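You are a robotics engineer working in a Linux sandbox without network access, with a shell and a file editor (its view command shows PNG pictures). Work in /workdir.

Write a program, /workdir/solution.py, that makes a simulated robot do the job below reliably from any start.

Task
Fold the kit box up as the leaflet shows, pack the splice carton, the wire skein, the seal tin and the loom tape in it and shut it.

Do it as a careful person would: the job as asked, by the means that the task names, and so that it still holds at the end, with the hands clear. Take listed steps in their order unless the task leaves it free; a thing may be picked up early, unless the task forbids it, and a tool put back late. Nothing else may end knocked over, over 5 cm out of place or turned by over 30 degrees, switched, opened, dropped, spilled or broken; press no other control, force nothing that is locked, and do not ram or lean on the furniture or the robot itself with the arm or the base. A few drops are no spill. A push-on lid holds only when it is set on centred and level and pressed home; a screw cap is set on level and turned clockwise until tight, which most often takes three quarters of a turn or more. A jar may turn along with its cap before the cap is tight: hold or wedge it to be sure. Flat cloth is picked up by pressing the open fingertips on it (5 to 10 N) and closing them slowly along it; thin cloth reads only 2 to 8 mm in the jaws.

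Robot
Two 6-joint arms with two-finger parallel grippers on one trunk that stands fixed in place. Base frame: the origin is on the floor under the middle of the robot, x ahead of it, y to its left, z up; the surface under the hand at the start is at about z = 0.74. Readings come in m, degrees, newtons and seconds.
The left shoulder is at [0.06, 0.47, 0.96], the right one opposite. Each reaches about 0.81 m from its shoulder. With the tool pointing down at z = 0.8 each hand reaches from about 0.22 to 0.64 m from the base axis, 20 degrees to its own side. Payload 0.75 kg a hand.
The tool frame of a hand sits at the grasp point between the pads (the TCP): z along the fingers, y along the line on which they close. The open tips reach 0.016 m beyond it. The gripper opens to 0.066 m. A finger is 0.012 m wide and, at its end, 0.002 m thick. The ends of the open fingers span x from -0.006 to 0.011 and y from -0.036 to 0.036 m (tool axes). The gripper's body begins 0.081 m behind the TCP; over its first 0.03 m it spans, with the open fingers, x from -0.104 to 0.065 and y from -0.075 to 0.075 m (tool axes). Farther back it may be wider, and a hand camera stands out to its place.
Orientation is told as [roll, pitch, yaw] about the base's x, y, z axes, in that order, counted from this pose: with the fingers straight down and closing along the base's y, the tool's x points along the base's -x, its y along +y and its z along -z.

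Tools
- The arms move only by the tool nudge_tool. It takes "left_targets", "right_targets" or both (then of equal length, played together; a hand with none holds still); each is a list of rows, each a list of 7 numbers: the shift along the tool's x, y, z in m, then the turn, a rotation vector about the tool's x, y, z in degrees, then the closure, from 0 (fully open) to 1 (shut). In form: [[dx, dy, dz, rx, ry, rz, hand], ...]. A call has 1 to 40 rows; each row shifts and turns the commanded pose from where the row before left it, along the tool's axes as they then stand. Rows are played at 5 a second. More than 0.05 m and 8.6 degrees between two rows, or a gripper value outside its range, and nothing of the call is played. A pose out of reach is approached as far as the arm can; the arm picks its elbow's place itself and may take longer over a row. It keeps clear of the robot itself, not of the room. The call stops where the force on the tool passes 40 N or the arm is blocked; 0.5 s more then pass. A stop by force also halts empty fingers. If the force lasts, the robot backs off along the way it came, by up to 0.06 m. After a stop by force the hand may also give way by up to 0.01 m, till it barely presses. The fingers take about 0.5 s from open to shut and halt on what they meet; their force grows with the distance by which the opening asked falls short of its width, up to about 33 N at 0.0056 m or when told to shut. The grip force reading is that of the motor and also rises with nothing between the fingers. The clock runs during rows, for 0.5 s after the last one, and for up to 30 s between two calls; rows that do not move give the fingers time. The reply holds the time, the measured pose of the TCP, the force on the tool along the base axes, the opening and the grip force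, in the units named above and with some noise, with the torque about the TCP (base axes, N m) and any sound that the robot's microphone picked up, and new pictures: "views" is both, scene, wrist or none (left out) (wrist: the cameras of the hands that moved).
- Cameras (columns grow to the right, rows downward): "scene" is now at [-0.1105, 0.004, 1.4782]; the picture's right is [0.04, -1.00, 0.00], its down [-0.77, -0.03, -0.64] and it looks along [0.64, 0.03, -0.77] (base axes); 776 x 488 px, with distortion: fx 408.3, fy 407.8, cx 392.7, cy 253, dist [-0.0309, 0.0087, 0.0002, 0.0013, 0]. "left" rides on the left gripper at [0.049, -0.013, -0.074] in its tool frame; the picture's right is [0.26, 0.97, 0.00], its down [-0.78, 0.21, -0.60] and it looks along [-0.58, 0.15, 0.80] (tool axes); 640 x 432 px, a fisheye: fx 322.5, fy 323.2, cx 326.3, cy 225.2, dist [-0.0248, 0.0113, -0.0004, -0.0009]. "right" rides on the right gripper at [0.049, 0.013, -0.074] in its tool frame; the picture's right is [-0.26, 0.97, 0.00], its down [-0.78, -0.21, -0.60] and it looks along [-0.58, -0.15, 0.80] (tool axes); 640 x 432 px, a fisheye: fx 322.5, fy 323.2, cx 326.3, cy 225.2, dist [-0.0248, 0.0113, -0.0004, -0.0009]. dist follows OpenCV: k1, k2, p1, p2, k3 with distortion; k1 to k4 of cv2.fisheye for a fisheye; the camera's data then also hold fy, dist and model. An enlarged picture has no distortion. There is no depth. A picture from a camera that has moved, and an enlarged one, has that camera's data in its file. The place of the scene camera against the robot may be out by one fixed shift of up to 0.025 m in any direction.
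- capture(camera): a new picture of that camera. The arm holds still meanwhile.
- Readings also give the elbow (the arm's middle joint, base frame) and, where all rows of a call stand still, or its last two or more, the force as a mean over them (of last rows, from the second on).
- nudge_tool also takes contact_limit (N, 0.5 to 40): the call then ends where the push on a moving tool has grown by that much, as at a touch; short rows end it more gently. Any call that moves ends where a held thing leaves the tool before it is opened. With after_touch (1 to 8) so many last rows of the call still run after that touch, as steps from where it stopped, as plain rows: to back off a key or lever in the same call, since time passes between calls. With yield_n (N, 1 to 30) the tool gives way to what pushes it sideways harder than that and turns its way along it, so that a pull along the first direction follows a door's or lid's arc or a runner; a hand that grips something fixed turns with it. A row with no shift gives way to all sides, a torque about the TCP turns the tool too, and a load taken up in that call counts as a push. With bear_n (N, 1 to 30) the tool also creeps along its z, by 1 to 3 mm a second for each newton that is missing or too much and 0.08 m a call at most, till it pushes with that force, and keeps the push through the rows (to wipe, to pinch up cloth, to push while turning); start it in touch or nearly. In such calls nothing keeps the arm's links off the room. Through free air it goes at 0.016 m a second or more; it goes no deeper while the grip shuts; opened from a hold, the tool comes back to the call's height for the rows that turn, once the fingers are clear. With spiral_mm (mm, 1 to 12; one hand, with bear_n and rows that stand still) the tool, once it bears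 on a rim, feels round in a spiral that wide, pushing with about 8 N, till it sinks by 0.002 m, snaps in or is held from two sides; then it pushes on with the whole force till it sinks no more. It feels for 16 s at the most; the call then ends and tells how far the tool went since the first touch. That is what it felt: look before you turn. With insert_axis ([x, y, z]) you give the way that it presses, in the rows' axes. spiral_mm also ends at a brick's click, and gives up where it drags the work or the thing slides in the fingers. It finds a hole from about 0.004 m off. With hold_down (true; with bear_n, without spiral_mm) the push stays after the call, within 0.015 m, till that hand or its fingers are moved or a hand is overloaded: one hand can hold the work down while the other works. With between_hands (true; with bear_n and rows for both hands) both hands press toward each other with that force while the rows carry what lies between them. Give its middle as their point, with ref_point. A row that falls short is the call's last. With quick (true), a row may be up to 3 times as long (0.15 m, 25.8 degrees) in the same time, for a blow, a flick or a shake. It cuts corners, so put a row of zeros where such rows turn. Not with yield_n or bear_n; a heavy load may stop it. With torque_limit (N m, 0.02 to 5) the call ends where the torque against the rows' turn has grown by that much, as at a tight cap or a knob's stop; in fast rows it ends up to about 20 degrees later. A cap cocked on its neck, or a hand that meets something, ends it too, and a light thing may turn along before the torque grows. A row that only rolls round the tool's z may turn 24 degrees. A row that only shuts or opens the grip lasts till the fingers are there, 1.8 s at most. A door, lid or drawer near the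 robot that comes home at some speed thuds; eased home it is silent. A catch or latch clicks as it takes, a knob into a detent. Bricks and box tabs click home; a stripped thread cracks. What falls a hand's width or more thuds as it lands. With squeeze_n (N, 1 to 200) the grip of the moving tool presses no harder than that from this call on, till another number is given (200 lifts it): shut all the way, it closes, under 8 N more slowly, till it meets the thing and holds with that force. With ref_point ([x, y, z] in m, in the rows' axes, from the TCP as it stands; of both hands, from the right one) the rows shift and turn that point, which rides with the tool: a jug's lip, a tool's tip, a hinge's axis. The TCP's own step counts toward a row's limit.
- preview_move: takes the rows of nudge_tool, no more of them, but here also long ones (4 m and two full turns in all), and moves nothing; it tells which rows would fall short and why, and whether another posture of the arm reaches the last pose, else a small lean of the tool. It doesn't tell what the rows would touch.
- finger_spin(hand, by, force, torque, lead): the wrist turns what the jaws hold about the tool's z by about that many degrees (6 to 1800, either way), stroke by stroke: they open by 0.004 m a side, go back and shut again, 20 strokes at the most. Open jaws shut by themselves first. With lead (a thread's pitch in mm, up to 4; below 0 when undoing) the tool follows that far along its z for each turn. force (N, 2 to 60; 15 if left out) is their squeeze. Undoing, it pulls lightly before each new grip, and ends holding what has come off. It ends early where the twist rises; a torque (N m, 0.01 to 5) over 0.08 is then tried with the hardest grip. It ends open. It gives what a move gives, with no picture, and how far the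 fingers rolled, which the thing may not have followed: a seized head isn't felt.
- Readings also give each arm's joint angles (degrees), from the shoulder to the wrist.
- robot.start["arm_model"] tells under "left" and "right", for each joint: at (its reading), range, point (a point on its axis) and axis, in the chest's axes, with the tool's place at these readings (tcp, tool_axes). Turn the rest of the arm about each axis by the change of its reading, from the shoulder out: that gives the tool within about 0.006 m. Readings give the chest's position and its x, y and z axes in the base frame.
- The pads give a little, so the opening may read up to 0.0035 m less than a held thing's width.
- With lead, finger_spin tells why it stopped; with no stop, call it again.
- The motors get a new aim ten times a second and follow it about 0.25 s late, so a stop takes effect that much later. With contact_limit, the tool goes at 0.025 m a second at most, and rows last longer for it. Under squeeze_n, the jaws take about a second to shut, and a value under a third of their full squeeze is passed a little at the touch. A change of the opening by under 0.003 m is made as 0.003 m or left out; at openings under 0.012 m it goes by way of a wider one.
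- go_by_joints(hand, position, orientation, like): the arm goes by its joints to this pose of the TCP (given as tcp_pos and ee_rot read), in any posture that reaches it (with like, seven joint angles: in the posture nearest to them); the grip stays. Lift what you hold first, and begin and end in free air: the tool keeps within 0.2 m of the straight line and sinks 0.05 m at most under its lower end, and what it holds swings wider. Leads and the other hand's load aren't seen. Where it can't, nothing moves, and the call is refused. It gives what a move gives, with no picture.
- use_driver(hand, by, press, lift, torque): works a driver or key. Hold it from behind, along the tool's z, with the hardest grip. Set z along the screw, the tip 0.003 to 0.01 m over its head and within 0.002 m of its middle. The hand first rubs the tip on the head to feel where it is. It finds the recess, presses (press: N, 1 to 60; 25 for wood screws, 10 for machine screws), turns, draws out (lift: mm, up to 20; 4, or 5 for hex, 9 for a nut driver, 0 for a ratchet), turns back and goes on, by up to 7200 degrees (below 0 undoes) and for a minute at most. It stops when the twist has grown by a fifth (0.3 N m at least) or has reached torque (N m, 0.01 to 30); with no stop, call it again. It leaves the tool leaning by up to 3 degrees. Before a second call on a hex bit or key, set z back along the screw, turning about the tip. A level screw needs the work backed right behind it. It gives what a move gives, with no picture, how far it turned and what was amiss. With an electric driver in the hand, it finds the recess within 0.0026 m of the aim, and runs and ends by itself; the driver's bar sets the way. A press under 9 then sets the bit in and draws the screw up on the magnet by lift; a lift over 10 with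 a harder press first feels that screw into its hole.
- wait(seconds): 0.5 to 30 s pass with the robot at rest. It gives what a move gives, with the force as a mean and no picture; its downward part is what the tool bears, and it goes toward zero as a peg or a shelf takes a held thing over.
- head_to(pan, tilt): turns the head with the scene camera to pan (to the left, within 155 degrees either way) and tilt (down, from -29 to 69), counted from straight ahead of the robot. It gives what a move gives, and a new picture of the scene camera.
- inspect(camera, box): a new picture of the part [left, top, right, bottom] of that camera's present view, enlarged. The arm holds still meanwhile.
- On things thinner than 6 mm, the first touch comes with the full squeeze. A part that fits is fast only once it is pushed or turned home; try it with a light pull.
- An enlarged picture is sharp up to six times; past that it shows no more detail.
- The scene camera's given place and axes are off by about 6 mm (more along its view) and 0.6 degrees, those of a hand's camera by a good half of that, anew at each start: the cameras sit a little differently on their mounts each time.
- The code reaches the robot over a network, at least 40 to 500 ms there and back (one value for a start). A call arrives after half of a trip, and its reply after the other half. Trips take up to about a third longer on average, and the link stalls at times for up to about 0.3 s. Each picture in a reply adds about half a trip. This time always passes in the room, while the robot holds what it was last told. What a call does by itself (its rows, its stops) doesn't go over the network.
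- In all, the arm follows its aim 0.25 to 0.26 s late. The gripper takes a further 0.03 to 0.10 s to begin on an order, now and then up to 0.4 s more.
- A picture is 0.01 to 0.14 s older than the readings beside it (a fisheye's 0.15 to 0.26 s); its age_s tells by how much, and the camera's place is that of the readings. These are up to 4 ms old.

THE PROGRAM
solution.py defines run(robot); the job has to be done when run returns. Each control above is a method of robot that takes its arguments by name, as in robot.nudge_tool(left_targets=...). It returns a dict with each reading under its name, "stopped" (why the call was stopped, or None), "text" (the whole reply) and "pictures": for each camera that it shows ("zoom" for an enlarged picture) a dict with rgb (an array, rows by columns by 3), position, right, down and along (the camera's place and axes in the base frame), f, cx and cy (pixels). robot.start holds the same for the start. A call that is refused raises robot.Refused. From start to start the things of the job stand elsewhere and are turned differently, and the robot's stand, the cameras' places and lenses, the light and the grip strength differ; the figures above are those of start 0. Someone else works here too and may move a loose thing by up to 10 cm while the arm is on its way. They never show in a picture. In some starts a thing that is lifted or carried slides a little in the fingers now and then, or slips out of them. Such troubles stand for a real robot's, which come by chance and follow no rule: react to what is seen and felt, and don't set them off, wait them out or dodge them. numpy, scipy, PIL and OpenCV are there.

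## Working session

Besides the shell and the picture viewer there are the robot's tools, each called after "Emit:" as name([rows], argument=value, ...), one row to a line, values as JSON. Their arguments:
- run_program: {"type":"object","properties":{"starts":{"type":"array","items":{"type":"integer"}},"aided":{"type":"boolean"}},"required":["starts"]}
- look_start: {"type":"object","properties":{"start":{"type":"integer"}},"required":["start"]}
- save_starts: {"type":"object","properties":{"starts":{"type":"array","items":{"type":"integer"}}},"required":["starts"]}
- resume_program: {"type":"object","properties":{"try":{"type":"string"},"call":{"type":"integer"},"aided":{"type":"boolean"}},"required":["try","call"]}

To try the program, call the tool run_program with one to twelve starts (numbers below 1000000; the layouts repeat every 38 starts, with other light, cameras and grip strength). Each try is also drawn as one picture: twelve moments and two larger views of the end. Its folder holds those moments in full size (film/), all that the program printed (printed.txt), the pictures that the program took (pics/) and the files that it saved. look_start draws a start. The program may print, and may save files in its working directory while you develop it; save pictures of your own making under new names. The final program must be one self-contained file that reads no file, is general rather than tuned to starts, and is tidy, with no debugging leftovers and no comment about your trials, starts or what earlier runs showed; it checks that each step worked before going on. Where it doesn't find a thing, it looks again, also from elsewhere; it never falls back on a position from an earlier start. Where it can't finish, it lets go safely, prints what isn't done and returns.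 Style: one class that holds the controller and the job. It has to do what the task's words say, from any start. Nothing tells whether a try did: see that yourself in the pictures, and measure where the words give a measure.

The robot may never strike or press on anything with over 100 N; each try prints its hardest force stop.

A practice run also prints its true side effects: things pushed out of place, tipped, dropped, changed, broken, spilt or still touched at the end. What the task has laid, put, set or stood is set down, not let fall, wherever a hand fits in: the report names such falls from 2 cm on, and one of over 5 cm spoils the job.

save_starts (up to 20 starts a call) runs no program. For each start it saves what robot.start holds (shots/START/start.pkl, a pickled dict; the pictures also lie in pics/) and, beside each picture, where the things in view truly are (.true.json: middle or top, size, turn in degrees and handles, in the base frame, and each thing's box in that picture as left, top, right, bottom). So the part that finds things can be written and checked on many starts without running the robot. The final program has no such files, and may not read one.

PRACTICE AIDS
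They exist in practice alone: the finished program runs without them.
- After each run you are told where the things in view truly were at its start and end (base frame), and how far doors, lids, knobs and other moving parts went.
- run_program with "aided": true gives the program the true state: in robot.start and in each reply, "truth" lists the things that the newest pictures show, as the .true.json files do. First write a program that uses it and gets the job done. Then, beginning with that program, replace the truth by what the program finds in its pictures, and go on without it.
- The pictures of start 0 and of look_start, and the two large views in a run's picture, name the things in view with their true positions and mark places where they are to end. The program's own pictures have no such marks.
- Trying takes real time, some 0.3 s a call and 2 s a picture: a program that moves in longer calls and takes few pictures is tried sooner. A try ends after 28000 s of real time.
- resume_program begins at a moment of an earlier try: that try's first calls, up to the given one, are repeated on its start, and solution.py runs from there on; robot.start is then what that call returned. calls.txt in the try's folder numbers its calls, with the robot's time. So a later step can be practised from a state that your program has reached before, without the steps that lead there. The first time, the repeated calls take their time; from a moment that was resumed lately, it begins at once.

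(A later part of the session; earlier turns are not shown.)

```bash
cd /workdir; cat src/d_look.py src/e_fold.py src/z_dev.py
```

```text
    # --------------------------------------------------------------------------------- looking

    def scene_view(self, picture):
        told = as_told(picture)
        return View(picture, told.position + self.mount['scene'][:3], turn(self.mount['scene'][3:]) @ told.axes)

    def hand_view(self, hand, picture, joints):
        tip, axes, _ = forward(self.arm[hand], joints + self.offset[hand])
        return View(picture, tip + axes @ self.mount[hand][:3], axes @ turn(self.mount[hand][3:]))

    def fit_errors(self, scene, shots, place):
        """Finds the joints' and the cameras' errors with which all pictures show the blank's outline in one place."""
        edges = {hand: [card_edges(picture) for picture, _ in shots[hand]] for hand in HANDS}
        lines = [card_edges(scene, 1000), *edges['left'], *edges['right']]
        told, corners = {}, {}
        for hand in HANDS:
            poses = [(as_told(picture), *forward(self.arm[hand], joints)) for picture, joints in shots[hand]]
            told[hand] = np.median([np.r_[(view.position - tip) @ axes, turn_vector(axes.T @ view.axes)]
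                                    for view, tip, axes, _ in poses], axis=0)
            corners[hand] = tip_corners([picture for picture, _ in shots[hand]], told[hand])

        def misses(values):
            moved, (self.mount['scene'], *errors) = place + values[:3], values[3:].reshape(5, 6)
            views = [self.scene_view(scene)]
            for hand, offset, mount in zip(HANDS, errors[::2], errors[1::2]):
                aim = told[hand][3:] + mount[3:]
                self.offset[hand], self.mount[hand] = offset, np.r_[seen_from(corners[hand] @ turn(aim).T) + mount[:3], aim]
                views += [self.hand_view(hand, *shot) for shot in shots[hand]]
            points = [onto_plane(view.position, seen @ view.axes.T, CARD) for view, seen in zip(views, lines)]
            blur = [np.ones(len(points[0]))] + [np.maximum(((on - view.position) ** 2).sum(1) / 250 ** 2, 1)
                                                for view, on in zip(views[1:], points[1:])]
            return off_blank((np.vstack(points) - moved * (1, 1, 0)) @ turn(Z * moved[2])) / np.concatenate(blur)

        spread = np.array([40, 40, 4] + [15, 15, 15, 0.6, 0.6, 0.6] + [1.2, 0.3, 0.5, 3, 3, 3, 0.5, 0.5, 0.5, 0.4, 0.4, 0.4] * 2)
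        values, miss = robust_fit(misses, spread, np.r_[np.geomspace(50, 1.5, 14), 1.5, 1.5])
        if np.median(abs(miss)) > 1.2:
            raise RuntimeError('the pictures of the blank do not agree')
        return place + values[:3]

    # --------------------------------------------------------------------------------- folding

    def hold(self, hand, x, y, axes, force=11):
        """Presses a point of the blank flat on the table with the shut fingers."""
        name = 'lid' if y > PANELS['lid'].hinge[1] else 'floor'
        arc = [on_panel({key: angle * share for key, angle in self.box.items()}, name, np.array([x, y, CARD / 2]))
               for share in np.linspace(1, 0, 6 if name == 'lid' else 1)]
        self.approach(hand, Way(arc[0] + 12 * Z, axes, 0), 90 * Z)
        self.move(hand, [Way(point, axes, 0) for point in arc] + [Way(arc[-1], axes, 0, -force * Z)])

    def touch_down(self, hand, way):
        """Feels for the table at the waypoint. Returns how far from it the fingers came to rest."""
        for height in (0, -3, -6, -9, -12):
            self.move(hand, [way._replace(point=way.point + height * Z)], 4)
            miss = self.where(hand) - way.point
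            if miss[2] - height > 3.5:
                return miss
        raise RuntimeError('the fingers did not meet the table')

    def slide_to_end(self, hand, name, x, axes):
        """Slides a fingertip along the table up to the end of a panel. It goes on a circle round the shoulder:
        pushed away from the shoulder, it digs in or rides over. Returns that end, and how far off it was met."""
        panel, (frame, origin) = PANELS[name], self.frame()
        out, end = panel.out, panel.hinge * Y + panel.depth * panel.out + x * X
        slide = unit(frame.T @ np.cross(Z, origin + frame @ end - self.arm[hand].shoulder))
        slide *= -np.sign(slide @ out)
        run_up = 9 * slide / (slide @ out)
        self.approach(hand, by_finger(end + run_up + 14 * Z, axes, out), 70 * Z)
        miss = self.touch_down(hand, by_finger(end + run_up, axes, out))
        self.move(hand, [by_finger(end + miss, axes, out, 4 * slide + up * Z) for up in sweep(-2.6, -1, 0.3)], 4)
        miss[:2] = (self.where(hand) - by_finger(end, axes, out).point)[:2]
        return end, miss

    def scoop(self, hand, crease, name, x, axes, rise, force, lift):
        """Rubs the end of a flat panel up with a fingertip until the crease takes a set."""
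        out, (end, miss) = PANELS[name].out, self.slide_to_end(hand, name, x, axes)

        def way(arc, share=1.0):
            fold = arc / ((end - PANELS[crease].hinge) @ out) / DEG
            rotation, shift = panel_frame({**dict.fromkeys(CREASES, 0), crease: fold}, name)
            return by_finger(rotation @ (end - CARD / 2 * Z) + shift + miss, axes, out,
                             share * rotation @ (min(arc / 25, 1) * lift * Z - force * out))

        self.move(hand, [way(arc) for arc in (0, 0, 1, 2, 4, 6, 9, 12, 15, *sweep(15, rise, 5))], settle=2)
        self.trace(hand, name, end)
        self.move(hand, [way(rise * (1 + 2 * share) / 3, share) for share in sweep(1, 0, 0.2)])
        self.withdraw(hand, 20 * out)

    def lever_side(self, hand, side, ear):
        """Slides a finger under the scooped ear, pinches it and levers the side off the table with it."""
        out, rest, angle = PANELS[side].out, self.box[side], 52
        spot, axes = PANELS[ear].hinge + 2 * out - 26 * Y, turn(X * 45) @ tool(0, -10 * out[0])

        def way(fold, gap, force=0):
            roll = turn(np.cross(out, Z) * fold)
            point = on_panel({**self.box, ear: 45, side: fold}, ear, spot)
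            return Way(point, roll @ axes, gap, force * roll @ unit(2 * Z - out))

        self.approach(hand, by_finger(spot - 48 * Y + 7 * Z, axes, -Y, gap=40), 30 * Z - 10 * Y)
        self.move(hand, [by_finger(spot - 12 * Y + 7 * Z, axes, -Y, gap=40),
                         by_finger(way(rest, 0).point - 6 * Z, axes, -Y, gap=26), way(rest, 14)] + [way(rest, 0)] * 3)
        self.move(hand, [way(fold, 0, 3) for fold in sweep(rest, angle, 5)] + [way(angle, 0, 3)] * 10)
        self.move(hand, [way(fold, 0) for fold in sweep(angle, angle / 2, 5)] + [way(angle / 2, 30)] * 2)
        self.withdraw(hand, -60 * way(angle / 2, 0).axes[:, 2])

    def pinch(self, name, point, axes, gap=0, force=NONE):
        """The waypoint that rides on a panel, given as on the flat blank."""
        rotation, shift = panel_frame(self.box, name)
        return Way(rotation @ point + shift, rotation @ axes, gap, rotation @ force)

    def bend(self, hand, name, point, axes, bent, sprung):
        """Pinches a panel that stands in the air, takes the creases to the angles in bent, and lets go at sprung."""
        grip = partial(self.pinch, name, point, axes)
        clear = 400 - point[1]
        self.approach(hand, grip(50), -clear * grip().axes[:, 2])
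        self.move(hand, [grip()], settle=2)
        self.follow({hand: grip}, bent, settle=8)
        self.follow({hand: grip}, sprung)
        self.withdraw(hand, NONE, -clear * grip().axes[:, 2], gap=40)

    def push_over(self, hand, name, along, stance, angle):
        """Pushes a half-raised panel on past upright with one finger and keeps it there while its crease yields.
        stance lists the panel's angle and, for each, the tool's yaw and leans."""
        panel, rest = PANELS[name], self.box[name]
        foot, bite = panel.hinge + along + CARD / 2 * Z, 12
        folds, *leans = np.transpose(stance)

        def way(fold, force, back=0):
            axes = tool(*(np.interp(fold, folds, values) for values in leans))
            up = cos(fold) * panel.out + sin(fold) * Z
            ahead = cos(fold) * Z - sin(fold) * panel.out
            point = foot + panel.depth * up - bite * (Z if fold < 90 else up) - CARD / 2 * ahead
            if fold < 90:
                ahead = (cos(fold) * Z / 2 - panel.out) / (cos(fold) ** 2 / 2 + sin(fold))
            back += 6 * abs(axes[:, 0] @ panel.out)
            return by_finger(point + back * panel.out, axes, panel.out, force * ahead, 56)

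        def resistance(fold):
            return min(5 * (fold - rest), 90 + fold / 2) / (panel.depth - bite * (fold > 90))

        self.approach(hand, way(rest, 0, 12), 80 * Z)
        for part in np.array_split(np.r_[rest, sweep(rest, angle, 8)], 5):
            self.move(hand, [way(fold, resistance(fold)) for fold in part])
        self.wait(6)
        self.move(hand, [way(fold, resistance(angle) * (fold - 90) / (angle - 90)) for fold in sweep(angle, 90, 12)])
        self.withdraw(hand, 70 * Z)

    def push_ear(self, hand, name, axes, angle):
        """Sweeps an ear of a standing side inward with the shut fingers and keeps it there."""
        panel, rest = PANELS[name], self.box[name]
        spot = panel.hinge + 33 * panel.out + 10 * np.sign(panel.hinge[0]) * X

        def way(fold, force=0.0):
            rotation, shift = panel_frame({**self.box, name: fold}, name)
            return Way(rotation @ (spot - 10 * Z) + shift, axes, 0, force * rotation[:, 2])

        self.approach(hand, way(rest - 20), 80 * Z)
        self.move(hand, [way(fold, np.clip((fold - rest) / 20, 0, 1.5)) for fold in sweep(rest - 20, angle, 14)])
        self.wait(2.5)
        self.move(hand, [way(fold) for fold in sweep(angle, 45, 20)], 15)
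        self.withdraw(hand, 80 * Z)

    def tap_side(self, hand, name):
        """Nudges a standing side upright from outside."""
        out, axes = PANELS[name].out, tool(0, 0, 8)
        point = PANELS[name].hinge + 8 * out - 60 * Y + 36 * Z
        self.approach(hand, Way(point + 28 * out, axes, 0), 60 * Z)
        self.move(hand, [Way(point, axes, 0, -1.5 * out)], settle=4)
        self.withdraw(hand, 20 * out, 60 * Z)

    def roll_front(self, hand):
        """Stands the scooped front wall up and rolls its inner wall over the ears. One finger leads the inner
        wall, and the other comes to back the front wall."""
        def raising(fold, force, back=0):
            end = on_panel({'front wall': fold, 'wall top': 0, 'inner wall': 0}, 'inner wall', -196 * Y - 2 * Z)
            return Way(end - 14 * Z - back * Y, tool(0, 0, 25), 0, force * Y)

        def leading(y, z, lean, gap, force):
            return by_finger(y * Y + z * Z, tool(0, 0, lean), Y, force, gap)

        rest = self.box['front wall']
        self.approach(hand, raising(rest, 0, 12), 30 * Z - 10 * Y)
        self.move(hand, [raising(rest, 0)] + [raising(fold, 1) for fold in sweep(rest, 90, 8)])
        self.move(hand, [leading(-80, 80, 30, OPEN, 2 * Y), leading(-68, 68, 35, OPEN, Y - 3 * Z),
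                         leading(-63, 55, 40, OPEN, -4 * Z), leading(-68, 40, 50, 54, -4 * Z)])
        self.move(hand, [leading(-76, 41, 50, 40, -6 * Z), leading(-76, 41, 50, 40, Y - 20 * Z)], settle=6)
        self.move(hand, [leading(-76, 41, 50, 40, -3 * Z), leading(-72, 33, 25, 31, -2 * Z),
                         leading(-71, 24, 0, 28, -2 * Z), leading(-71, 13, -3, 28, -2 * Z)])

    def seat_tabs(self, hand):
        """Squeezes the double wall low down, where the tabs ride over the floor, and strokes them into their slots."""
        self.move(hand, [Way(-93 * Y + 14 * Z, tool(0), 0)], settle=5)
        point = self.where(hand)
        self.move(hand, [Way(point, tool(0), 0)] * 5 + [Way(point, tool(0), 0, -push * Z) for push in sweep(0, 14, 2)],
                  settle=3, squeeze_n=6)
        self.move(hand, [Way(self.where(hand), tool(0), OPEN)], settle=3, squeeze_n=200)
        self.withdraw(hand, 70 * Z)

    def grip_front(self):
        """Takes the box by its double wall."""
        self.approach(self.front, WALL_GRIP._replace(gap=36), 60 * Z)
        self.move(self.front, [WALL_GRIP], settle=3)

    def raise_lid(self):
        """One hand tips the box up so that a finger of the other gets under the flap and stands the back wall up."""
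        def tipped(angle=0):
            roll, edge = turn(X * angle), PANELS['front wall'].hinge
            return Way(edge + roll @ (WALL_GRIP.point - edge), roll @ WALL_GRIP.axes, 0, -2 * Z)

        def lifting(back=0):
            slope = self.box['back wall'] + self.box['lid']
            return by_finger(on_panel(self.box, 'flap', np.array([0, 340 + back, 5])),
                             tool(0, 0, np.interp(slope, (35, 100), (-55, -25))), Y, gap=max(OPEN - slope, 36))

        ways = {self.front: tipped, self.rear: lifting}
        self.approach(self.rear, lifting(36), 40 * Z)
        self.move(self.front, [tipped(12)])
        self.move(self.rear, [lifting()])
        self.move(self.front, [tipped()])
        self.follow(ways, {'back wall': 15, 'lid': 8})
        self.follow(ways, {'x': 420, 'y': 80, 'yaw': 0, 'back wall': 90})
        self.follow(ways, {'lid': 30}, settle=8)
        self.follow(ways, {'back wall': 42, 'lid': 16})
        self.move(self.rear, [lifting(70)], 25)

    def flatten_wing(self, name, angle):
        """One finger pins the lid on the table, and the other swings round it and lays the wing over."""
        out = PANELS[name].out

        def way(inward, height, force=0, share=0, pinned=18):
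            spot = (PANELS[name].hinge @ out - pinned) * out + 327 * Y + CARD / 2 * Z
            pin = on_panel({key: fold * share for key, fold in self.box.items()}, 'lid', spot)
            aside = (pinned - inward) * out + height * Z
            return astride(pin + aside - np.sqrt(OPEN ** 2 - aside @ aside) * Y, pin, -force * Z)

        def laying(fold, force):
            return way(-27 * cos(fold) - 6, min(24, 27 * sin(fold)), force)

        slope = self.box['back wall'] + self.box['lid']
        self.approach(self.rear, way(-55, 5, 0, 1 + 6 / slope, 9), 50 * Z)
        self.move(self.rear, [way(-55, 5, 0, fold / slope, 9) for fold in sweep(slope, 0, 8)], 16)
        self.bear(self.rear, [way(-44, 4, 8), way(-36, 4, 12), way(-28, 12, 13), way(-20, 19, 13)]
                  + [laying(fold, 13) for fold in sweep(70, angle, 18)])
        self.wait(2)
        self.move(self.rear, [laying(fold, 8) for fold in sweep(angle, 50, 20)])
        self.withdraw(self.rear, 100 * Z - 20 * Y)

    def lower_lid(self):
        """One hand backs the front wall. The other swings the lid over and ends astride its crease."""
        def pushing(back=0):
            slope = self.box['back wall'] + self.box['lid']
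            far, lean = (np.interp(slope, (70, 93, 120, 140, 160, 180), values)
                         for values in ((170, 35, 50, 56, 59, 63), (55, 55, 55, 48, 32, 13)))
            point = on_panel(self.box, 'lid', PANELS['lid'].hinge + far * Y - (CARD / 2 + back) * Z)
            return by_finger(point, tool(0, 0, -lean), -Y)

        self.approach(self.front, Way(-100 * Y + 25 * Z, tool(0, 0, 45), 0), 40 * Z - 40 * Y)
        self.approach(self.rear, pushing(15), 90 * Y + 20 * Z)
        for change in ({'back wall': 58, 'lid': 14}, {'back wall': 79, 'lid': 14}, {'back wall': 90, 'lid': 25}, {'lid': 50}, {'lid': 70}):
            self.follow({self.rear: pushing}, change, 14)

    def tuck_flap(self):
        """One hand backs the back wall. The other, astride the flap's crease, turns the flap in and presses the lid home."""
        def effort():
            return np.clip((self.box['flap'] - rest) / 10, 0, 4) * Y

        def top():
            return on_panel(self.box, 'lid', PANELS['flap'].hinge - 25 * Y - CARD / 2 * Z)

        def tucking():
            return astride(on_panel(self.box, 'flap', PANELS['flap'].hinge + 24 * Y - CARD / 2 * Z), top(), effort() - Z)

        def backing():
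            return by_finger(98 * Y + 36 * Z, tool(0, 0, -42), Y, -effort())

        rest, ways = self.box['flap'], {self.rear: backing, self.front: tucking}
        self.withdraw(self.front, -50 * Y + 40 * Z, 115 * Z)
        self.box['lid'] = 72
        self.approach(self.front, tucking(), 70 * Z + 28 * Y)
        self.move(self.rear, [backing()])
        self.follow(ways, {'flap': 112}, 3, settle=2)
        self.follow(ways, {'flap': 105, 'lid': 82}, 5, settle=1)
        self.play({self.rear: self.line(self.rear, [backing()._replace(force=NONE)]),
                   self.front: self.line(self.front, [by_finger(top(), tool(0, 0, 10), Y, -Z, 50)])}, 1)
        self.box.update(lid=90, flap=90)
        self.move(self.front, [by_finger(top(), tool(0, 0, 10), Y, -push * Z, 50) for push in (2, 8)], 6, settle=3)


import pickle, copy, json, sys
np.set_printoptions(precision=1,suppress=True,linewidth=200)
OFF={23:{'left':[0.89,0.41,-0.87,-2.11,2.26,-3.01],'right':[-0.48,-1.02,1.35,3.23,-2.77,-1.13]},18:{'left':[0.42,0.11,-0.52,-1.29,1.18,-2.12],'right':[-1.67,-0.57,0.66,5.01,-1.03,-0.41]}}
def short(n): return ''.join(w[0] for w in n.split()[:-1])+n.split()[-1][:1 if ' ' in n else 2].upper()+('i' if 'wing' in n else '')
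class Counter:
    def __init__(s,robot,job,n): s.r=robot; s.job=job; s.n=n; s.start=robot.start; s.Refused=robot.Refused; s.last=robot.start
    def __getattr__(s,name):
        def f(**kw):
            s.n+=1; s.last=getattr(s.r,name)(**kw); return s.last
        return f
class Dev(BoxJob):
    verbose=True; clicks=0
    def __init__(s,robot,start=None):
        st=pickle.loads(bytes.fromhex(STATE)) if STATE else None
        robot=Counter(robot,s,st['n'] if st else 0)
        if st: s.__dict__.update(st); s.robot=robot; s.reading=robot.start
        else:
            super().__init__(robot); s.shown={}; s.cam0={k:v for k,v in robot.start['pictures']['scene'].items() if k!='rgb'}
            if start is not None: s.offset={h:np.array(OFF[start][h]) for h in HANDS}
        s.states={}; s.log=[]
    def save(s):
        s.meas={h:s.read_joints(h) for h in HANDS}; s.n=s.robot.n; s.states[s.n]=copy.deepcopy({k:v for k,v in s.__dict__.items() if k not in('robot','reading','states','log','verbose','arm')}); s.states[s.n]['arm_']={h:tuple(a) for h,a in s.arm.items()}; pickle.dump(s.states,open('states.pkl','wb'))
    def __getattr__(s,k):
        if k=='arm': s.arm={h:Arm(*a) for h,a in s.__dict__['arm_'].items()}; return s.arm
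        raise AttributeError(k)
    def truth(s):
        T=s.robot.last.get('truth') or []; b=[t for t in T if t['name']=='kit box']; m=s.mirror[1,1]; out={}; piv=[]
        for t in T:
            if 'now' in t and t['name'].startswith('kit box'):
                n=t['name'][8:].replace('left','near' if m>0 else 'far').replace('right','far' if m>0 else 'near').replace('lid ',''); out[n]=t['now']; piv.append((n,np.array(t['pivot'])*1000))
        K=(['x','y','yaw'] if b else [])+[k for k in('back wall','lid') if k not in out and ('flap' in out or 'lid' in out)]
        if K:
            old={**s.box,**{k:v for k,v in s.shown.items() if k in CREASES}}
            def res(v):
                box={**old,**out,**dict(zip(K,v))}; A,o=s.frame(box)
                return np.concatenate([[(box[k]-old[k])/30 for k in K]]+([o+A@on_panel(box,'floor',NONE)-np.array(b[0]['centre'])*1000,[(v[2]-b[0]['yaw']+90)%180-90]] if b else [])+[o+A@on_panel(box,n,PANELS[n].hinge)-p for n,p in piv if PANELS[n].parent=='floor' or n in('lid','flap')])
            out.update(zip(K,map(float,least_squares(res,[old[k] for k in K]).x)))
            if b: out['tilt']=b[0]['tilt']
        return out
    def note(s,txt):
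        t=s.truth(); ch={k:v for k,v in t.items() if abs(v-s.shown.get(k,0))>1.4}; s.shown.update(ch)
        print(s.robot.n,txt,'|',' '.join(f'{short(k)}={v:.0f}' for k,v in ch.items()))
    def cheat(s,**guess):
        s.box.update(guess)
        if not (s.robot.r.mock is True): s.box.update({**{k:v for k,v in s.shown.items() if k in CREASES and k not in guess},**s.truth()})
        s.save()
    def play(s,paths,settle=0,**kw):
        if (s.robot.r.mock is True): s.robot.r.check(s,paths)
        try: super().play(paths,settle,**kw)
        finally:
            f=sys._getframe(1)
            while f.f_code.co_name in('move','follow'): f=f.f_back
            txt=f.f_code.co_name[:6]
            for h in paths:
                p=s.way_of(h,s.read_joints(h)).point; I=lambda v:','.join('%d'%round(x) for x in v)
                txt+=f" {h[0]} {I(p)} e{I(p-s.way_of(h).point)} F{I(s.reading[h+'_wrist_force'])} g{s.reading[h+'_finger_gap']*1000:.1f}"
            extra=[l for l in s.reading['text'].split('\n') if not l.startswith(('left_','right_','time_s','chest','head','left joints','right joints'))]
            if extra: txt+=' !!'+str(extra)[:300]
            if (s.verbose and f.f_code.co_name not in('approach','withdraw','park')) or extra: s.note(txt)
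            s.save()
    def wait(s,t): super().wait(t); s.save()
    def pic(s,p=(0,60,20),half=85):
        A,o=s.frame(); c=s.cam0; d=(o+A@p)/1000-c['position']; z=d@c['along']
        u=c['cx']+c['f']*(d@c['right'])/z; v=c['cy']+c['f']*(d@c['down'])/z
        r=s.robot.inspect(camera='scene',box=[int(u-half*1.59),int(v-half),int(u+half*1.59),int(v+half)]); s.note('pic'); s.save()
        s.log.append((s.robot.n,r['pictures'].get('zoom'),{**s.box,**s.shown,**s.truth()},s.truth(),dict(s.goal))); pickle.dump(s.log,open('log.pkl','wb'))
    def trace(s,h,name,pt,side=None):
        t=s.truth(); b={**s.box,**s.shown,**t}; w=s.way_of(h,s.read_joints(h)); side=PANELS[name].out if side is None else side
        tip=w.point+np.sign(w.axes[:,1]@side)*s.reading[h+'_finger_gap']*500*w.axes[:,1]
        A,o=s.frame(); A2,o2=s.frame(b); tip=A2.T@(o+A@tip-o2); R,sh=panel_frame(b,name); o=[x for x in HANDS if x!=h][0]
        print('   %.1f'%b[name],'tip in panel',R.T@(tip-sh)-pt,'other F',s.reading[o+'_wrist_force'])
```

```bash
cd /workdir; cat dev/cur.py; echo ------; cat dev/mk2.py; echo ------; cat dev/mock2.py; echo ------; cat dev/env.py; echo -----; cat dev/t.py; echo -----; cat dev/last.sh; ls dev
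```

```text
POSES=[(330,150,130,0,0,0),(400,200,90,0,-15,25),(330,170,65,0,0,48),(420,180,80,45,5,20),(440,150,100,85,0,5),(340,150,70,80,20,0),(350,120,60,10,20,10),(380,100,110,-45,10,25),(420,100,90,-75,0,30),(410,130,150,-10,-15,20)]
EXTRA=[(300,170,60,0,0,12),(450,170,60,0,0,12),(400,260,60,0,10,22),(380,380,110,0,0,30),(430,450,100,0,0,0)]
def run(robot):
    j=Dev(robot); j.verbose=False; T=robot.start['truth']; j.park(*HANDS); out=dict(truth=T,start={k:v for k,v in robot.start.items() if k!='pictures'})
    if robot.mock is True: r=robot.start
    else: r=j.robot.head_to(pan=0,tilt=52)
    c=out['scene']=r['pictures']['scene']; T=out['truth2']=r['truth']
    def zoom(p,half):
        d=np.array(p)-c['position']; z=d@c['along']; u=c['cx']+c['f']*(d@c['right'])/z; v=c['cy']+c['f']*(d@c['down'])/z; half*=c['f']/z
        return j.robot.inspect(camera='scene',box=[int(u-half*1.59),int(v-half),int(u+half*1.59),int(v+half)])['pictures'].get('zoom')
    b=[t for t in T if t['name']=='kit box'][0]; w=[t for t in T if t['name'] in('kit box back wall',)]
    mid=np.array((w[0] if w else b)['centre'])
    out['blank']=zoom(mid,0.21); out['items']={t['name']:zoom(t['centre'],0.085) for t in T if 'kit' not in t['name']}
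    y=np.clip(mid[1]*1000,-60,60); out['wrist']=[]
    for x,dy,z,yaw,lx,ly in POSES+EXTRA:
        j.play({h:j.swing(h,j.joints_for(h,Way(np.array([x,y-s*dy,z]),tool(s*yaw,lx,s*ly),OPEN)),OPEN) for h,s in zip(HANDS,(-1,1))},2,views='wrist')
        out['wrist'].append({h:(j.read_joints(h),j.reading['pictures'][h]) for h in HANDS})
    pickle.dump(out,open('survey.pkl','wb'))
------
import sys,pickle,glob,os
st=''
if len(sys.argv)>2: st=pickle.dumps(pickle.load(open(glob.glob(f'/workdir/runs/{sys.argv[1]}*/states.pkl')[0],'rb'))[int(sys.argv[2])]).hex()
src=''.join(open(f).read() for f in sorted(glob.glob('/workdir/src/[a-x]_*.py')))
open('/workdir/solution.py','w').write(src+f'\nSTATE="{st}"\n'+open('/workdir/src/z_dev.py').read()+sys.stdin.read())
if not os.environ.get('NOMOCK'): os.system('python3 /workdir/dev/mock2.py')
------
"""Kinematic stand-in: reach, singularity and clearance checks for experiment scripts."""
import sys,pickle,json,os,io,contextlib,runpy,numpy as np,cv2
from scipy.spatial.transform import Rotation
from scipy.spatial import cKDTree
os.makedirs('/tmp/mock',exist_ok=True); os.chdir('/tmp/mock'); M=runpy.run_path('/workdir/solution.py'); globals().update({k:v for k,v in M.items() if not k.startswith('__')})
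def boxpts(x,y,z,st=12):
    g=np.stack(np.meshgrid(*[np.linspace(a,b,int((b-a)/st)+2) for a,b in(x,y,z)],indexing='ij'),-1); m=np.ones(g.shape[:3],bool); m[1:-1,1:-1,1:-1]=0; return g[m]
BODY=np.r_[boxpts((-22,22),(-75,75),(-110,-81)),boxpts((-104,0),(-45,45),(-150,-105)),boxpts((30,65),(-30,30),(-100,-70)),boxpts((-28,28),(-35,35),(-225,-110))]-TIP
def fingers(g): return np.array([[sx*(5.5+.36*t if t<70 else 25),sy*(g/2+w),-t] for t in range(25,97,10) for sx in(-1,0,1) for sy in(-1,1) for w in(.1*t,min(2+.46*t,36))])
def cloud(j,h,q,g):
    w=j.way_of(h,q); return w.point+BODY@w.axes.T, w.point+fingers(g)@w.axes.T
class Mock:
    mock=True
    class Refused(Exception): pass
    def __init__(s,start,st):
        s.start=pickle.load(open(f'/workdir/shots/{start}/start.pkl','rb')); s.start['truth']=json.load(open(f'/workdir/shots/{start}/pics/000_scene.true.json'))['things']; s.job=None
    def check(s,j,paths):
        s.job=j; lo=dict(sing=99,hh=99,table=99,box=99,lim=99,plat=99); who=''
        for i in range(max(map(len,paths.values()))):
            C={}
            for h in HANDS:
                q,g,_=paths[h][min(i,len(paths[h])-1)] if h in paths else (j.goal[h],j.gap[h],0); C[h]=cloud(j,h,q,g)
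                if h in paths:
                    lo['sing']=min(lo['sing'],q[4]); lo['lim']=min(lo['lim'],(q-JOINT_LOW).min(),(JOINT_HIGH-q).min()); lo['table']=min(lo['table'],C[h][0][:,2].min())
                    A,o=j.frame(); W=o+C[h][0]@A.T; lo['plat']=min(lo['plat'],np.hypot(np.maximum(W[:,0]-170,0),np.maximum(W[:,2]-830,0)).min())
                    for n,p in PANELS.items():
                        R,t=panel_frame(j.box,n); L=(C[h][0]-t)@R; d=np.linalg.norm(L-np.clip(L,p.outline.min(0),p.outline.max(0)),axis=1).min()
                        if d<lo['box']: lo['box']=d; who=n
            lo['hh']=min(lo['hh'],cKDTree(np.vstack(C['left'])).query(np.vstack(C['right']),distance_upper_bound=99)[0].min())
        f=sys._getframe(2); names=[]
        while f.f_code.co_name!='run': names.append(f.f_code.co_name); f=f.f_back
        bad={k:round(v) for k,v in lo.items() if v<dict(sing=18,hh=22,table=15,box=12,lim=5,plat=10)[k]}
        if bad: print('WARN',j.robot.n+1,names[::-1][:2],bad,who if 'box' in bad else '',[p[-1][0].round() for p in paths.values()],file=sys.stderr)
    def reply(s):
        r=dict(s.start)
        for h in HANDS if s.job else ():
            p,R,_=forward(s.job.arm[h],s.job.goal[h]); p=p+Z*max(0,740-p[2]+abs(R[2,1])*s.job.gap[h]/2); r[h+'_tcp_pos']=(p-R@TIP)/1000; r[h+'_ee_rot']=Rotation.from_matrix(R@tool(0)).as_euler('xyz',degrees=True); r[h+'_finger_gap']=max(s.job.gap[h],2)/1000
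        return r
    def nudge_tool(s,**kw):
        for h in HANDS:
            for row in kw.get(h+'_targets',[]): assert np.linalg.norm(row[:3])<=0.05 and np.linalg.norm(row[3:6])<=8.6,row
        return s.reply()
    def wait(s,**kw): return s.reply()
    inspect=capture=wait
out=io.StringIO()
try:
    with contextlib.redirect_stdout(out): run(Mock(23,None))
    print('mock ok')
except Exception as e:
    import traceback; print(out.getvalue()[-200:]); print(traceback.format_exc()[-700:])
------
import glob,pickle,json,sys,time
exec(''.join(open(f).read() for f in sorted(glob.glob('/workdir/src/[a-x]_*.py'))))
np.set_printoptions(precision=2,suppress=True,linewidth=200)
def surveys():
    for f in sorted(glob.glob('/workdir/runs/082*/survey.pkl')): yield int(f.split('start')[1].split('/')[0]),pickle.load(open(f,'rb'))
def shots():
    for s in range(38): yield s,pickle.load(open(f'/workdir/shots/{s}/start.pkl','rb')),json.load(open(f'/workdir/shots/{s}/pics/000_scene.true.json'))['things']
POSE=np.array(json.load(open('/workdir/dev/true_pose.json')))*(1000,1000,1/DEG)
def show(ims,cols,w=None):
    ims=[np.clip(i,0,255).astype('u1') for i in ims]; ims=[np.dstack([i]*3) if i.ndim==2 else i for i in ims]
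    w=w or ims[0].shape[1]; h=w*ims[0].shape[0]//ims[0].shape[1]; ims=[cv2.resize(i,(w,h),interpolation=cv2.INTER_AREA) for i in ims]
    ims+=[ims[0]*0]*(-len(ims)%cols); cv2.imwrite('/workdir/dev/m.png',np.vstack([np.hstack(ims[i:i+cols]) for i in range(0,len(ims),cols)])[...,::-1])
-----
exec(open('dev/env.py').read())
class R: pass
out={}
for s,S in surveys():
    R.start=S['start']; j=BoxJob(R); t0=time.time()
    sc,*place=find_blank(j.scene_view(S['scene'])); t1=time.time()
    sh={h:[w[h][::-1] for w in S['wrist']] for h in HANDS}
    pa=j.fit_errors(S['blank'],sh,np.array(place)); offa=dict(j.offset); t1=time.time()
    p=j.fit_errors(S['blank'],{h:sh[h][:10] for h in HANDS},np.array(place))
    print(s,'%.2f'%sc,np.array(place)-POSE[s],'->',p-POSE[s],pa-POSE[s],'t %.1f'%(time.time()-t1),'scene',j.mount['scene']); out[s]=(j.offset,j.mount,p)
    for h in HANDS:
        E=[]
        for pic,q in sh[h]:
            v=j.hand_view(h,pic,q); L=card_edges(pic,600); tip=forward(j.arm[h],q+j.offset[h])[0]
            f=lambda w:off_blank((onto_plane(tip+w[:3]+turn(w[3:])@(v.position-tip),L@(turn(w[3:])@v.axes).T,CARD)-p*(1,1,0))@turn(Z*p[2]))
            w,m=robust_fit(f,np.array([5,5,5,.5,.5,.5]),[4,3,2,1,1]); E.append(np.r_[w[:3],len(L)])
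        E=np.array(E); print('   ',h,j.offset[h],j.mount[h][:3],'rms',np.sqrt((E[:10,:3]**2).mean(0)),'n',E[:10,3].min(),'held',*[e.round(1) for e in E[10:13,:3]])
pickle.dump(out,open('dev/cal.pkl','wb'))
-----
#!/bin/bash
# montage of the newest run's pictures: last.sh cols width [sed range]
d=$(ls -d /workdir/runs/* | tail -1); python3 /workdir/dev/mont.py ${1:-2} ${2:-640} $(ls $d/pics/*.png | grep -v /000_ | sed -n "${3:-p}")
cal.pkl
cal0.py
cal1.py
cal2.py
cur.py
env.py
geom0.py
kin.py
last.sh
layouts.py
lib0.py
lib1.py
lib2.py
m.png
m2.png
mk.py
mk2.py
mock.py
mock2.py
mont.py
old_tuck.py
rect.py
s_sides.py
stiff.py
t.py
true_pose.json
vis0.py
```

```bash
cd /workdir; cat dev/s_sides.py; echo -----; tail -n 32 runs/059_start23/solution.py | cut -c1-260; ls runs | tail -50 | tr '\n' ' '; du -sh runs; df -h . | tail -1
```

```text
def run(robot):
    j=Dev(robot,23); j.box.update(j.truth()); F,B=j.front,j.rear
    j.park(*HANDS); j.pic(); j.cheat()
    for s,n in((1,'far'),(-1,'near')):
        side,ear=n+' side',n+' front ear'
        j.hold(B,-s*15,25,tool(70,10,-27))
        j.cheat()
        j.scoop(F,ear,ear,s*111+4,tool(0,0,12),54,5); j.cheat(**{ear:24}); assert j.box[ear]>10
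        j.verbose=s<0
        j.lever_side(F,side,ear); j.cheat(**{ear:23,side:25})
        j.push_over(F,side,-70*Y,[(55,-s*90,-s*6,18+7*s),(88,-s*18,0,8),(120,-s*18,0,8),(145,-s*35,0,5)],148)
        j.withdraw(B,100*Z); j.park(F); j.cheat(**{ear:0,side:86}); j.verbose=True
    j.park(B); j.pic((0,0,20),60); j.cheat()
-----
            txt=f.f_code.co_name[:6]
            for h in paths:
                p=s.way_of(h,s.read_joints(h)).point; I=lambda v:','.join('%d'%round(x) for x in v)
                txt+=f" {h[0]} {I(p)} e{I(p-s.way_of(h).point)} F{I(s.reading[h+'_wrist_force'])} g{s.reading[h+'_finger_gap']*1000:.1f}"
            extra=[l for l in s.reading['text'].split('\n') if not l.startswith(('left_','right_','time_s','chest','head','left joints','right joints'))]
            if extra: txt+=' !!'+str(extra)[:300]
            if (s.verbose and f.f_code.co_name not in('approach','withdraw','park')) or extra: s.note(txt)
            s.save()
    def wait(s,t): super().wait(t); s.save()
    def pic(s,p=(0,60,20),half=85):
        A,o=s.frame(); c=s.cam0; d=(o+A@p)/1000-c['position']; z=d@c['along']
        u=c['cx']+c['f']*(d@c['right'])/z; v=c['cy']+c['f']*(d@c['down'])/z
        r=s.robot.inspect(camera='scene',box=[int(u-half*1.59),int(v-half),int(u+half*1.59),int(v+half)]); s.note('pic'); s.save()
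        s.log.append((s.robot.n,r['pictures'].get('zoom'),{**s.box,**s.shown,**s.truth()},s.truth(),dict(s.goal))); pickle.dump(s.log,open('log.pkl','wb'))
    def trace(s,h,name,pt,side=None):
        t=s.truth(); b={**s.box,**s.shown,**t}; w=s.way_of(h,s.read_joints(h)); side=PANELS[name].out if side is None else side
        tip=w.point+np.sign(w.axes[:,1]@side)*s.reading[h+'_finger_gap']*500*w.axes[:,1]
        A,o=s.frame(); A2,o2=s.frame(b); tip=A2.T@(o+A@tip-o2); R,sh=panel_frame(b,name); o=[x for x in HANDS if x!=h][0]
        print('   %.1f'%b[name],'tip in panel',R.T@(tip-sh)-pt,'other F',s.reading[o+'_wrist_force'])
def run(robot):
    j=Dev(robot,23); F,B=j.front,j.rear
    name='inner wall'; crease='front wall'; out=-Y; j.verbose=False
    def ax(r): return turn(Z*np.interp(r,[16,20],[-7,8]))@turn(X*np.interp(r,[4,16],[10,22]))@turn(Y*np.interp(r,[4,16],[-2,28]))@tool(0)
    axes=ax(0)
    end,miss=j.slide_to_end(F,name,0,axes); print(miss)
    def way(r,force=6):
        rotation, shift = panel_frame({**j.box, crease: r/1.745}, name); A=ax(r)
        return by_finger(rotation @ (end - CARD / 2 * Z) + shift + miss-6*(A[:,0]-axes[:,0])-np.clip((r-30)/6,0,10)*Z, A, out, rotation @ (min(r / 12, 2.4) * Z - force * out))
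    j.trace(F,name,end)
    for part in ([0,0,1,2,4],[6,8,10,12,14,16],[18,20],[25,30,35],[40,45,50],[56,62,68],[75,82,89],[96,103,110]):
        j.move(F,[way(r,np.interp(r,[20,70],[6,3])) for r in part]); j.trace(F,name,end); j.note('')
    j.move(F,[way(110*(1+2*s)/3,3*s) for s in sweep(1,0,.2)]); j.withdraw(F,25*out); j.cheat(**{crease:25}); j.note('rest')
038_start23 039_start23 040_start23 041_start23 043_start23 044_start18 044_start23 045_start23 046_start23 047_start23 048_start23 049_start23 050_start23 051_start23 052_start23 053_start23 054_start23 055_start23 056_start23 057_start23 058_start23 059_start23 060_start23 061_start23 062_start23 063_start23 064_start23 065_start23 066_start23 067_start23 068_start23 069_start23 070_start23 071_start23 072_start23 073_start23 074_start23 075_start23 076_start23 077_start23 078_start23 079_start23 080_start23 081_start23 082_start20 082_start23 082_start28 082_start3 082_start36 082_start7 1010M	runs
/dev/vda        252G  2.6G   79G   4% /
```

```bash
cd /workdir; for r in 044_start23 045_start23 046_start23 047_start23 048_start23 049_start23 050_start23; do echo "## $r"; sed -n '/^def run(robot)/,$p' runs/$r/solution.py | cut -c1-240; done
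```

```text
## 044_start23
def run(robot):
    j=Dev(robot); j.verbose=False
    D=[]
    for r in (300,430,560):
        q={h:inverse(j.arm[h],j.arm[h].shoulder*(1,1,0)+np.array([r*0.9,r*(-.43 if h=='left' else .43),860]),tool(0)) for h in HANDS}
        j.play({h:j.swing(h,q[h],66) for h in HANDS},2)
        last=0
        for d,n in((3,3),(3,2),(4,2),(4.5,2),(8,2),(5,3),(5,2),(4,2),(3.5,2),(0,2)):
            j.play({h:[(q[h]+x*np.array([1,-1,1,1,1,1]),66,NONE) for x in np.linspace(last,d,n+1)[1:]] for h in HANDS}); last=d
            print(r,d,*[' '.join('%5.2f'%v for v in j.sent[h]-j.read_joints(h))+' |' for h in HANDS])
## 045_start23
def run(robot):
    j=Dev(robot,23); j.box.update(j.truth()); F,B=j.front,j.rear
    j.park(*HANDS); j.pic(); j.cheat()
    for s,n in((1,'far'),(-1,'near')):
        side,ear=n+' side',n+' front ear'
        j.hold(B,-s*15,25,tool(70,10,-27))
        j.cheat()
        j.scoop(F,ear,ear,s*111+4,tool(0,0,12),54,5); j.cheat(**{ear:24}); assert j.box[ear]>10
        j.verbose=s<0
        j.lever_side(F,side,ear); j.cheat(**{ear:23,side:25})
        j.push_over(F,side,-70*Y,[(55,-s*90,-s*6,18+7*s),(88,-s*18,0,8),(120,-s*18,0,8),(145,-s*35,0,5)],148)
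        j.withdraw(B,100*Z); j.park(F); j.cheat(**{ear:0,side:86}); j.verbose=True
    j.park(B); j.pic((0,0,20),60); j.cheat()
## 046_start23
def run(robot):
    j=Dev(robot,23); F,B=j.front,j.rear; j.box.update({'far side':79,'near side':84})
    j.hold(B,0,35,tool(70,10,-27)); j.cheat()
    for n in EARS[:2]:
        j.push_ear(F,n,tool(0,0,8),145); j.cheat(**{n:85}); j.note('rest')
    j.withdraw(B,100*Z); j.park(B)
    j.hold(F,0,-50,tool(-70,10,25)); j.cheat()
    for n,a in zip(EARS[2:],(tool(0,12,-15),tool(0,0,-10))):
        j.push_ear(B,n,a,145); j.cheat(**{n:85}); j.note('rest')
    j.withdraw(F,100*Z); j.park(F,B); j.pic((0,0,20),60); j.cheat()
    j.hold(B,0,35,tool(70,10,-27)); j.cheat()
    j.scoop(F,'front wall','inner wall',0,tool(0,0,12),60,5); j.cheat(**{'front wall':28}); j.note('rest')
    j.park(F); j.pic((0,-50,20),60); j.cheat()
## 047_start23
def run(robot):
    j=Dev(robot,23); F,B=j.front,j.rear
    name='inner wall'; crease='front wall'; panel=PANELS[name]; out=panel.out; axes=tool(0,0,12); force=6.5
    end=panel.hinge*Y+panel.depth*out
    j.move(B,[j.way_of(B)._replace(force=-14*Z-3*Y)])
    miss=j.way_of(F).point-by_finger(end,axes,out).point
    miss[:2]=(j.where(F)-by_finger(end,axes,out).point)[:2]
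    def way(fold):
        rotation, shift = panel_frame({**j.box, crease: fold}, name)
        return by_finger(rotation @ (end - CARD / 2 * Z) + shift + miss, axes, out, rotation @ (min(fold / 7, 2.4) * Z - force * out))
    j.trace(F,name,end)
    for part in ([0,0,1,2],[4,6,9],[12,15,18],[21,24,27],[31,35,39],[44,49,54,60],[66,72,78,84,90,96]):
        j.move(F,[way(r/1.745) for r in part]); j.trace(F,name,end)
    j.wait(2); j.withdraw(F,25*out+10*Z); j.cheat(**{crease:25}); j.note('rest')
## 048_start23
def run(robot):
    j=Dev(robot,23); F,B=j.front,j.rear
    j.hold(B,0,55,tool(70,10,-22),13); j.cheat(); j.verbose=False
    j.scoop(F,'front wall','inner wall',0,tool(0,0,12),62,6.5,2.4); j.cheat(**{'front wall':12}); j.note('rest'); j.verbose=True
    j.roll_front(F)
    j.withdraw(B,100*Z); j.park(F,B); j.pic((0,-50,20),50); j.cheat()
## 049_start23
def run(robot):
    j=Dev(robot,23); F,B=j.front,j.rear
    j.cheat(); j.verbose=False
    j.scoop(F,'front wall','inner wall',0,tool(0,0,12),50,8,2.4); j.cheat(**{'front wall':5}); j.note('rest')
    j.scoop(F,'front wall','inner wall',0,tool(0,0,28),115,4,2.4); j.cheat(**{'front wall':30}); j.note('rest'); j.verbose=True
    assert j.box['front wall']>15
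    j.roll_front(F)
    j.withdraw(B,100*Z); j.park(F,B); j.pic((0,-50,20),50); j.cheat()
## 050_start23
def run(robot):
    j=Dev(robot,23); F,B=j.front,j.rear
    j.withdraw(F,50*Z)
    for n in SIDES: j.tap_side(F,n); j.note('rest')
    j.cheat()
    try: j.roll_front(F)
    except RuntimeError as e: j.pic((0,-80,30),40); return
    j.withdraw(B,100*Z); j.park(F,B); j.pic((0,-50,20),50); j.cheat()
```

```bash
cd /workdir; for r in 060 066 067 068 069 070 075 079 080 081; do echo "## $r"; sed -n '/^def run(robot)/,$p' runs/${r}_start23/solution.py | cut -c1-240; done
```

```text
## 060
def run(robot):
    j=Dev(robot,23); F,B=j.front,j.rear; j.verbose=False
    n='near front ear'; j.box[n]=66
    for t in (2.5,6,15,30):
        Dev.wait=lambda s,_:(BoxJob.wait(s,t),s.note('held %g'%t))
        j.push_ear(F,n,tool(0,0,8),115); j.cheat(); j.note('rest')
    BoxJob.wait(j,20); j.move(F,[j.way_of(F)]); j.note('later')
## 066
def run(robot):
    j=Dev(robot,23); F,B=j.front,j.rear
    def show():
        t=j.truth(); print('    ',[t.get(k) for k in('front wall','wall top','inner wall','near front ear','far front ear','near side','far side')],j.reading[F+'_finger_force'])
    def raising(front,force):
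        point=on_panel({'front wall':front,'wall top':0,'inner wall':0},'inner wall',-196*Y-2*Z)-14*Z
        return by_finger(point,tool(0,0,25),Y,force*Y,0)
    def L(y,z,lean,gap,force): return by_finger(np.array([0,y,z]),tool(0,0,lean),Y,force,gap)
    rest=j.box['front wall']; first=raising(rest,0)
    j.approach(F,first._replace(point=first.point-12*Y),30*Z-10*Y)
    j.move(F,[first]+[raising(f,1) for f in sweep(rest,90,8)])
    j.move(F,[L(-80,80,30,66,2*Y),L(-68,68,35,66,Y-3*Z),L(-63,55,40,66,-4*Z)]); show()
    j.move(F,[L(-68,40,50,54,-4*Z)]); show()
    j.move(F,[L(-76,41,50,40,-6*Z)]); show()
    for f in (12,17,22): j.move(F,[L(-76,41,50,40,Y-f*Z)],settle=2); show()
    j.robot.capture(camera=F); j.wait(2)
    j.move(F,[L(-76,41,50,40,-3*Z),L(-73,33,25,30,-2*Z)]); show()
    j.move(F,[L(-78,27,0,22,-2*Z)]); show()
    for g in(0,0,20,0): j.move(F,[Way(np.array([0,-93.1,26]),tool(0),g)],settle=4); show()
    j.withdraw(F,NONE,NONE,70*Z,gap=OPEN); show(); j.pic((0,-80,30),40)
## 067
def run(robot):
    j=Dev(robot,23); F,B=j.front,j.rear
    def show():
        t=j.truth(); print('    ',[t.get(k) for k in('front wall','wall top','inner wall','near front ear','far front ear','near side','far side')],j.reading[F+'_finger_force'])
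    def L(y,z,lean,gap,force): return by_finger(np.array([0,y,z]),tool(0,0,lean),Y,force,gap)
    def mv(*a,**k):
        try: j.move(*a,**k)
        except RuntimeError: j.move(*a,**k)
        show()
    mv(F,[L(-78,27,0,22,-2*Z)])
    for g in(0,0,20,0): mv(F,[Way(np.array([0,-93.1,26]),tool(0),g)],settle=4)
    j.withdraw(F,NONE,NONE,70*Z,gap=OPEN); show(); j.pic((0,-80,30),40)
## 068
def run(robot):
    j=Dev(robot,23); F,B=j.front,j.rear
    def show():
        t=j.truth(); print('    ',[t.get(k) for k in('front wall','wall top','inner wall')],j.reading[F+'_finger_force'])
    def L(y,z,lean,gap,force): return by_finger(np.array([0,y,z]),tool(0,0,lean),Y,force,gap)
    def mv(*a,**k):
        try: j.move(*a,**k)
        except RuntimeError: j.move(*a,**k)
        show()
    mv(F,[L(-74,24,0,32,-2*Y-2*Z),L(-72,16,0,40,-3*Y-2*Z)])
    mv(F,[L(-80,16,0,40,-4*Y)],settle=1)
    mv(F,[L(-88,18,0,40,-5*Y)],settle=2)
    mv(F,[L(-88,18,0,40,-8*Y)],settle=2)
    mv(F,[L(-88,16,0,40,-8*Y-6*Z)],settle=2)
    mv(F,[L(-80,16,0,40,NONE)],settle=2)
    j.withdraw(F,70*Z); show()
    w=Way(np.array([0,-91,52.]),tool(90),50)
    j.approach(F,w._replace(point=w.point+10*Z),30*Z)
    for f in (5,10,20): mv(F,[w._replace(force=-f*Z)],settle=2)
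    j.withdraw(F,70*Z); show(); j.pic((0,-80,30),40)
## 069
def run(robot):
    j=Dev(robot,23); F,B=j.front,j.rear
    def show():
        t=j.truth(); print('    ',[t.get(k) for k in('front wall','wall top','inner wall')],j.reading[F+'_finger_force'])
    def mv(*a,**k):
        try: j.move(*a,**k)
        except RuntimeError: j.move(*a,**k)
        show()
    mv(F,[Way(np.array([0,-85,24]),tool(0),28),Way(np.array([0,-85,13]),tool(0,0,-5),28)])
    for g in(0,0,14): mv(F,[Way(np.array([0,-93.1,13]),tool(0,0,-5),g)],settle=4)
    j.withdraw(F,NONE,NONE,70*Z,gap=OPEN); show()
    if j.truth().get('front wall',90)>80:
        w=Way(np.array([0,-91,52.]),tool(90),50)
        j.approach(F,w._replace(point=w.point+10*Z),30*Z)
        for f in (5,10,20): mv(F,[w._replace(force=-f*Z)],settle=2)
        j.withdraw(F,70*Z); show()
    j.pic((0,-80,30),40)
## 070
def run(robot):
    j=Dev(robot,23); F,B=j.front,j.rear
    def show():
        t=j.truth(); print('    ',[t.get(k) for k in('front wall','wall top','inner wall')],j.reading[F+'_finger_force'])
    def mv(*a,**k):
        try: j.move(*a,**k)
        except RuntimeError: j.move(*a,**k)
        show()
    p=j.where(F)
    mv(F,[Way(p,tool(0),0)],settle=5,squeeze_n=6)
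    for f in (4,8,12,16): mv(F,[Way(p,tool(0),0,-f*Z)],settle=2)
    mv(F,[Way(p,tool(0),0,-12*Z)],settle=5,squeeze_n=3)
    j.withdraw(F,NONE,NONE,70*Z,gap=OPEN); show()
    if j.truth().get('front wall',90)>80:
        w=Way(np.array([0,-91,52.]),tool(90),50)
        j.approach(F,w._replace(point=w.point+10*Z),30*Z)
        for f in (5,10,20): mv(F,[w._replace(force=-f*Z)],settle=2)
        j.withdraw(F,70*Z); show()
    j.pic((0,-80,30),40)
## 075
def run(robot):
    j=Dev(robot,23); F,B=j.front,j.rear
    j.verbose=False; j.withdraw(B,-50*j.way_of(B).axes[:,2]); j.park(B); j.pic((0,130,90),100); j.cheat()
    for n in WINGS[1:]:
        s=PANELS[n].out[0]
        j.bend(B,n,np.array([s*110,293,0]),turn(Z*-10*s)@turn(X*-90)@tool(0),{n:100},{n:54}); j.cheat(); j.note(n)
    assert j.box['near wing']>35
    j.bend(B,'flap',np.array([-30,346,0]),turn(X*-90)@tool(0),{'back wall':35,'lid':8,'flap':114},{'back wall':48,'lid':18,'flap':60}); j.cheat(); j.note('flap')
    j.park(B); j.follow({F:lambda:WALL_GRIP},dict(x=410,y=0,yaw=55)); j.withdraw(F,NONE,NONE,70*Z,gap=40); j.park(F); j.pic((0,60,60),85); j.cheat()
    j.verbose=True
    j.tuck_wings(); j.park(F,B); j.pic((0,0,40),55); j.cheat()
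    j.tuck_flap(); j.pic((0,0,40),55); j.cheat()
## 079
def run(robot):
    j=Dev(robot,23); F,B=j.front,j.rear
    j.park(B); j.pic((0,130,90),110); j.cheat(**{'back wall':1,'lid':4})
    j.flatten_wing('near wing',176); j.park(B); j.pic((0,50,20),60); j.cheat(); j.pic((0,230,70),65); j.cheat(**{'back wall':0,'lid':3,'near wing':95})
    j.verbose=False; assert j.box['near wing']>80
    j.raise_lid(); j.park(B); j.pic((0,50,20),60); j.cheat(); j.pic((0,230,70),65); j.cheat()
    j.bend(B,'flap',np.array([-20,346,0]),turn(X*-90)@tool(0),{'back wall':35,'lid':12,'flap':100},{'back wall':40,'lid':14,'flap':54}); j.cheat(); j.note('flap')
    j.follow({F:lambda:WALL_GRIP},dict(x=420,y=0,yaw=0)); j.withdraw(F,NONE,NONE,70*Z,gap=40)
    j.park(B,F); j.pic((0,50,20),60); j.cheat(); j.pic((0,230,70),65); j.cheat(); j.verbose=True
    p=j.lower_lid(); j.pic((0,0,50),60)
    j.tuck_flap(p); j.pic((0,0,50),60)
    j.withdraw(B,10*Y+10*Z,80*Z); j.park(B); j.pic((0,0,50),60)
    w=Way(np.array([0,-76,51.]),tool(90),50); j.approach(F,w._replace(point=w.point+30*Z),60*Z)
    for f in (4,10): j.move(F,[w._replace(force=-f*Z)],settle=3)
    j.withdraw(F,90*Z); j.park(F); j.pic((0,0,50),60); j.wait(10);  j.pic((0,0,50),60)
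## 080
def run(robot):
    j=Dev(robot,23); F,B=j.front,j.rear
    j.verbose=False; j.pic((0,50,20),60); j.cheat(); j.pic((0,230,70),65); j.cheat()
    j.bend(B,'flap',np.array([-20,346,0]),turn(X*-90)@tool(0),{'back wall':35,'lid':12,'flap':100},{'back wall':40,'lid':14,'flap':54}); j.cheat(); j.note('flap')
    j.follow({F:lambda:WALL_GRIP},dict(x=420,y=0,yaw=0)); j.withdraw(F,NONE,NONE,70*Z,gap=40)
    j.park(B,F); j.pic((0,50,20),60); j.cheat(); j.pic((0,230,70),65); j.cheat(); j.verbose=True
    p=j.lower_lid(); j.pic((0,0,50),60)
    j.tuck_flap(p); j.pic((0,0,50),60)
    j.withdraw(B,10*Y+10*Z,80*Z); j.park(B); j.pic((0,0,50),60)
    w=Way(np.array([0,-76,51.]),tool(90),50); j.approach(F,w._replace(point=w.point+30*Z),60*Z)
    for f in (4,10): j.move(F,[w._replace(force=-f*Z)],settle=3)
    j.withdraw(F,90*Z); j.park(F); j.pic((0,0,50),60); j.wait(10);  j.pic((0,0,50),60)
## 081
def run(robot):
    j=Dev(robot,23); F,B=j.front,j.rear
    j.tuck_flap(); j.pic((0,0,50),60)
    j.withdraw(B,10*Y+10*Z,80*Z); j.park(B)
    w=j.way_of(F); j.move(F,[w._replace(point=w.point+8*Z,force=NONE)],settle=3); j.pic((0,0,50),60)
    j.withdraw(F,90*Z); j.park(F); j.pic((0,0,50),60); j.wait(10);  j.pic((0,0,50),60)
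```

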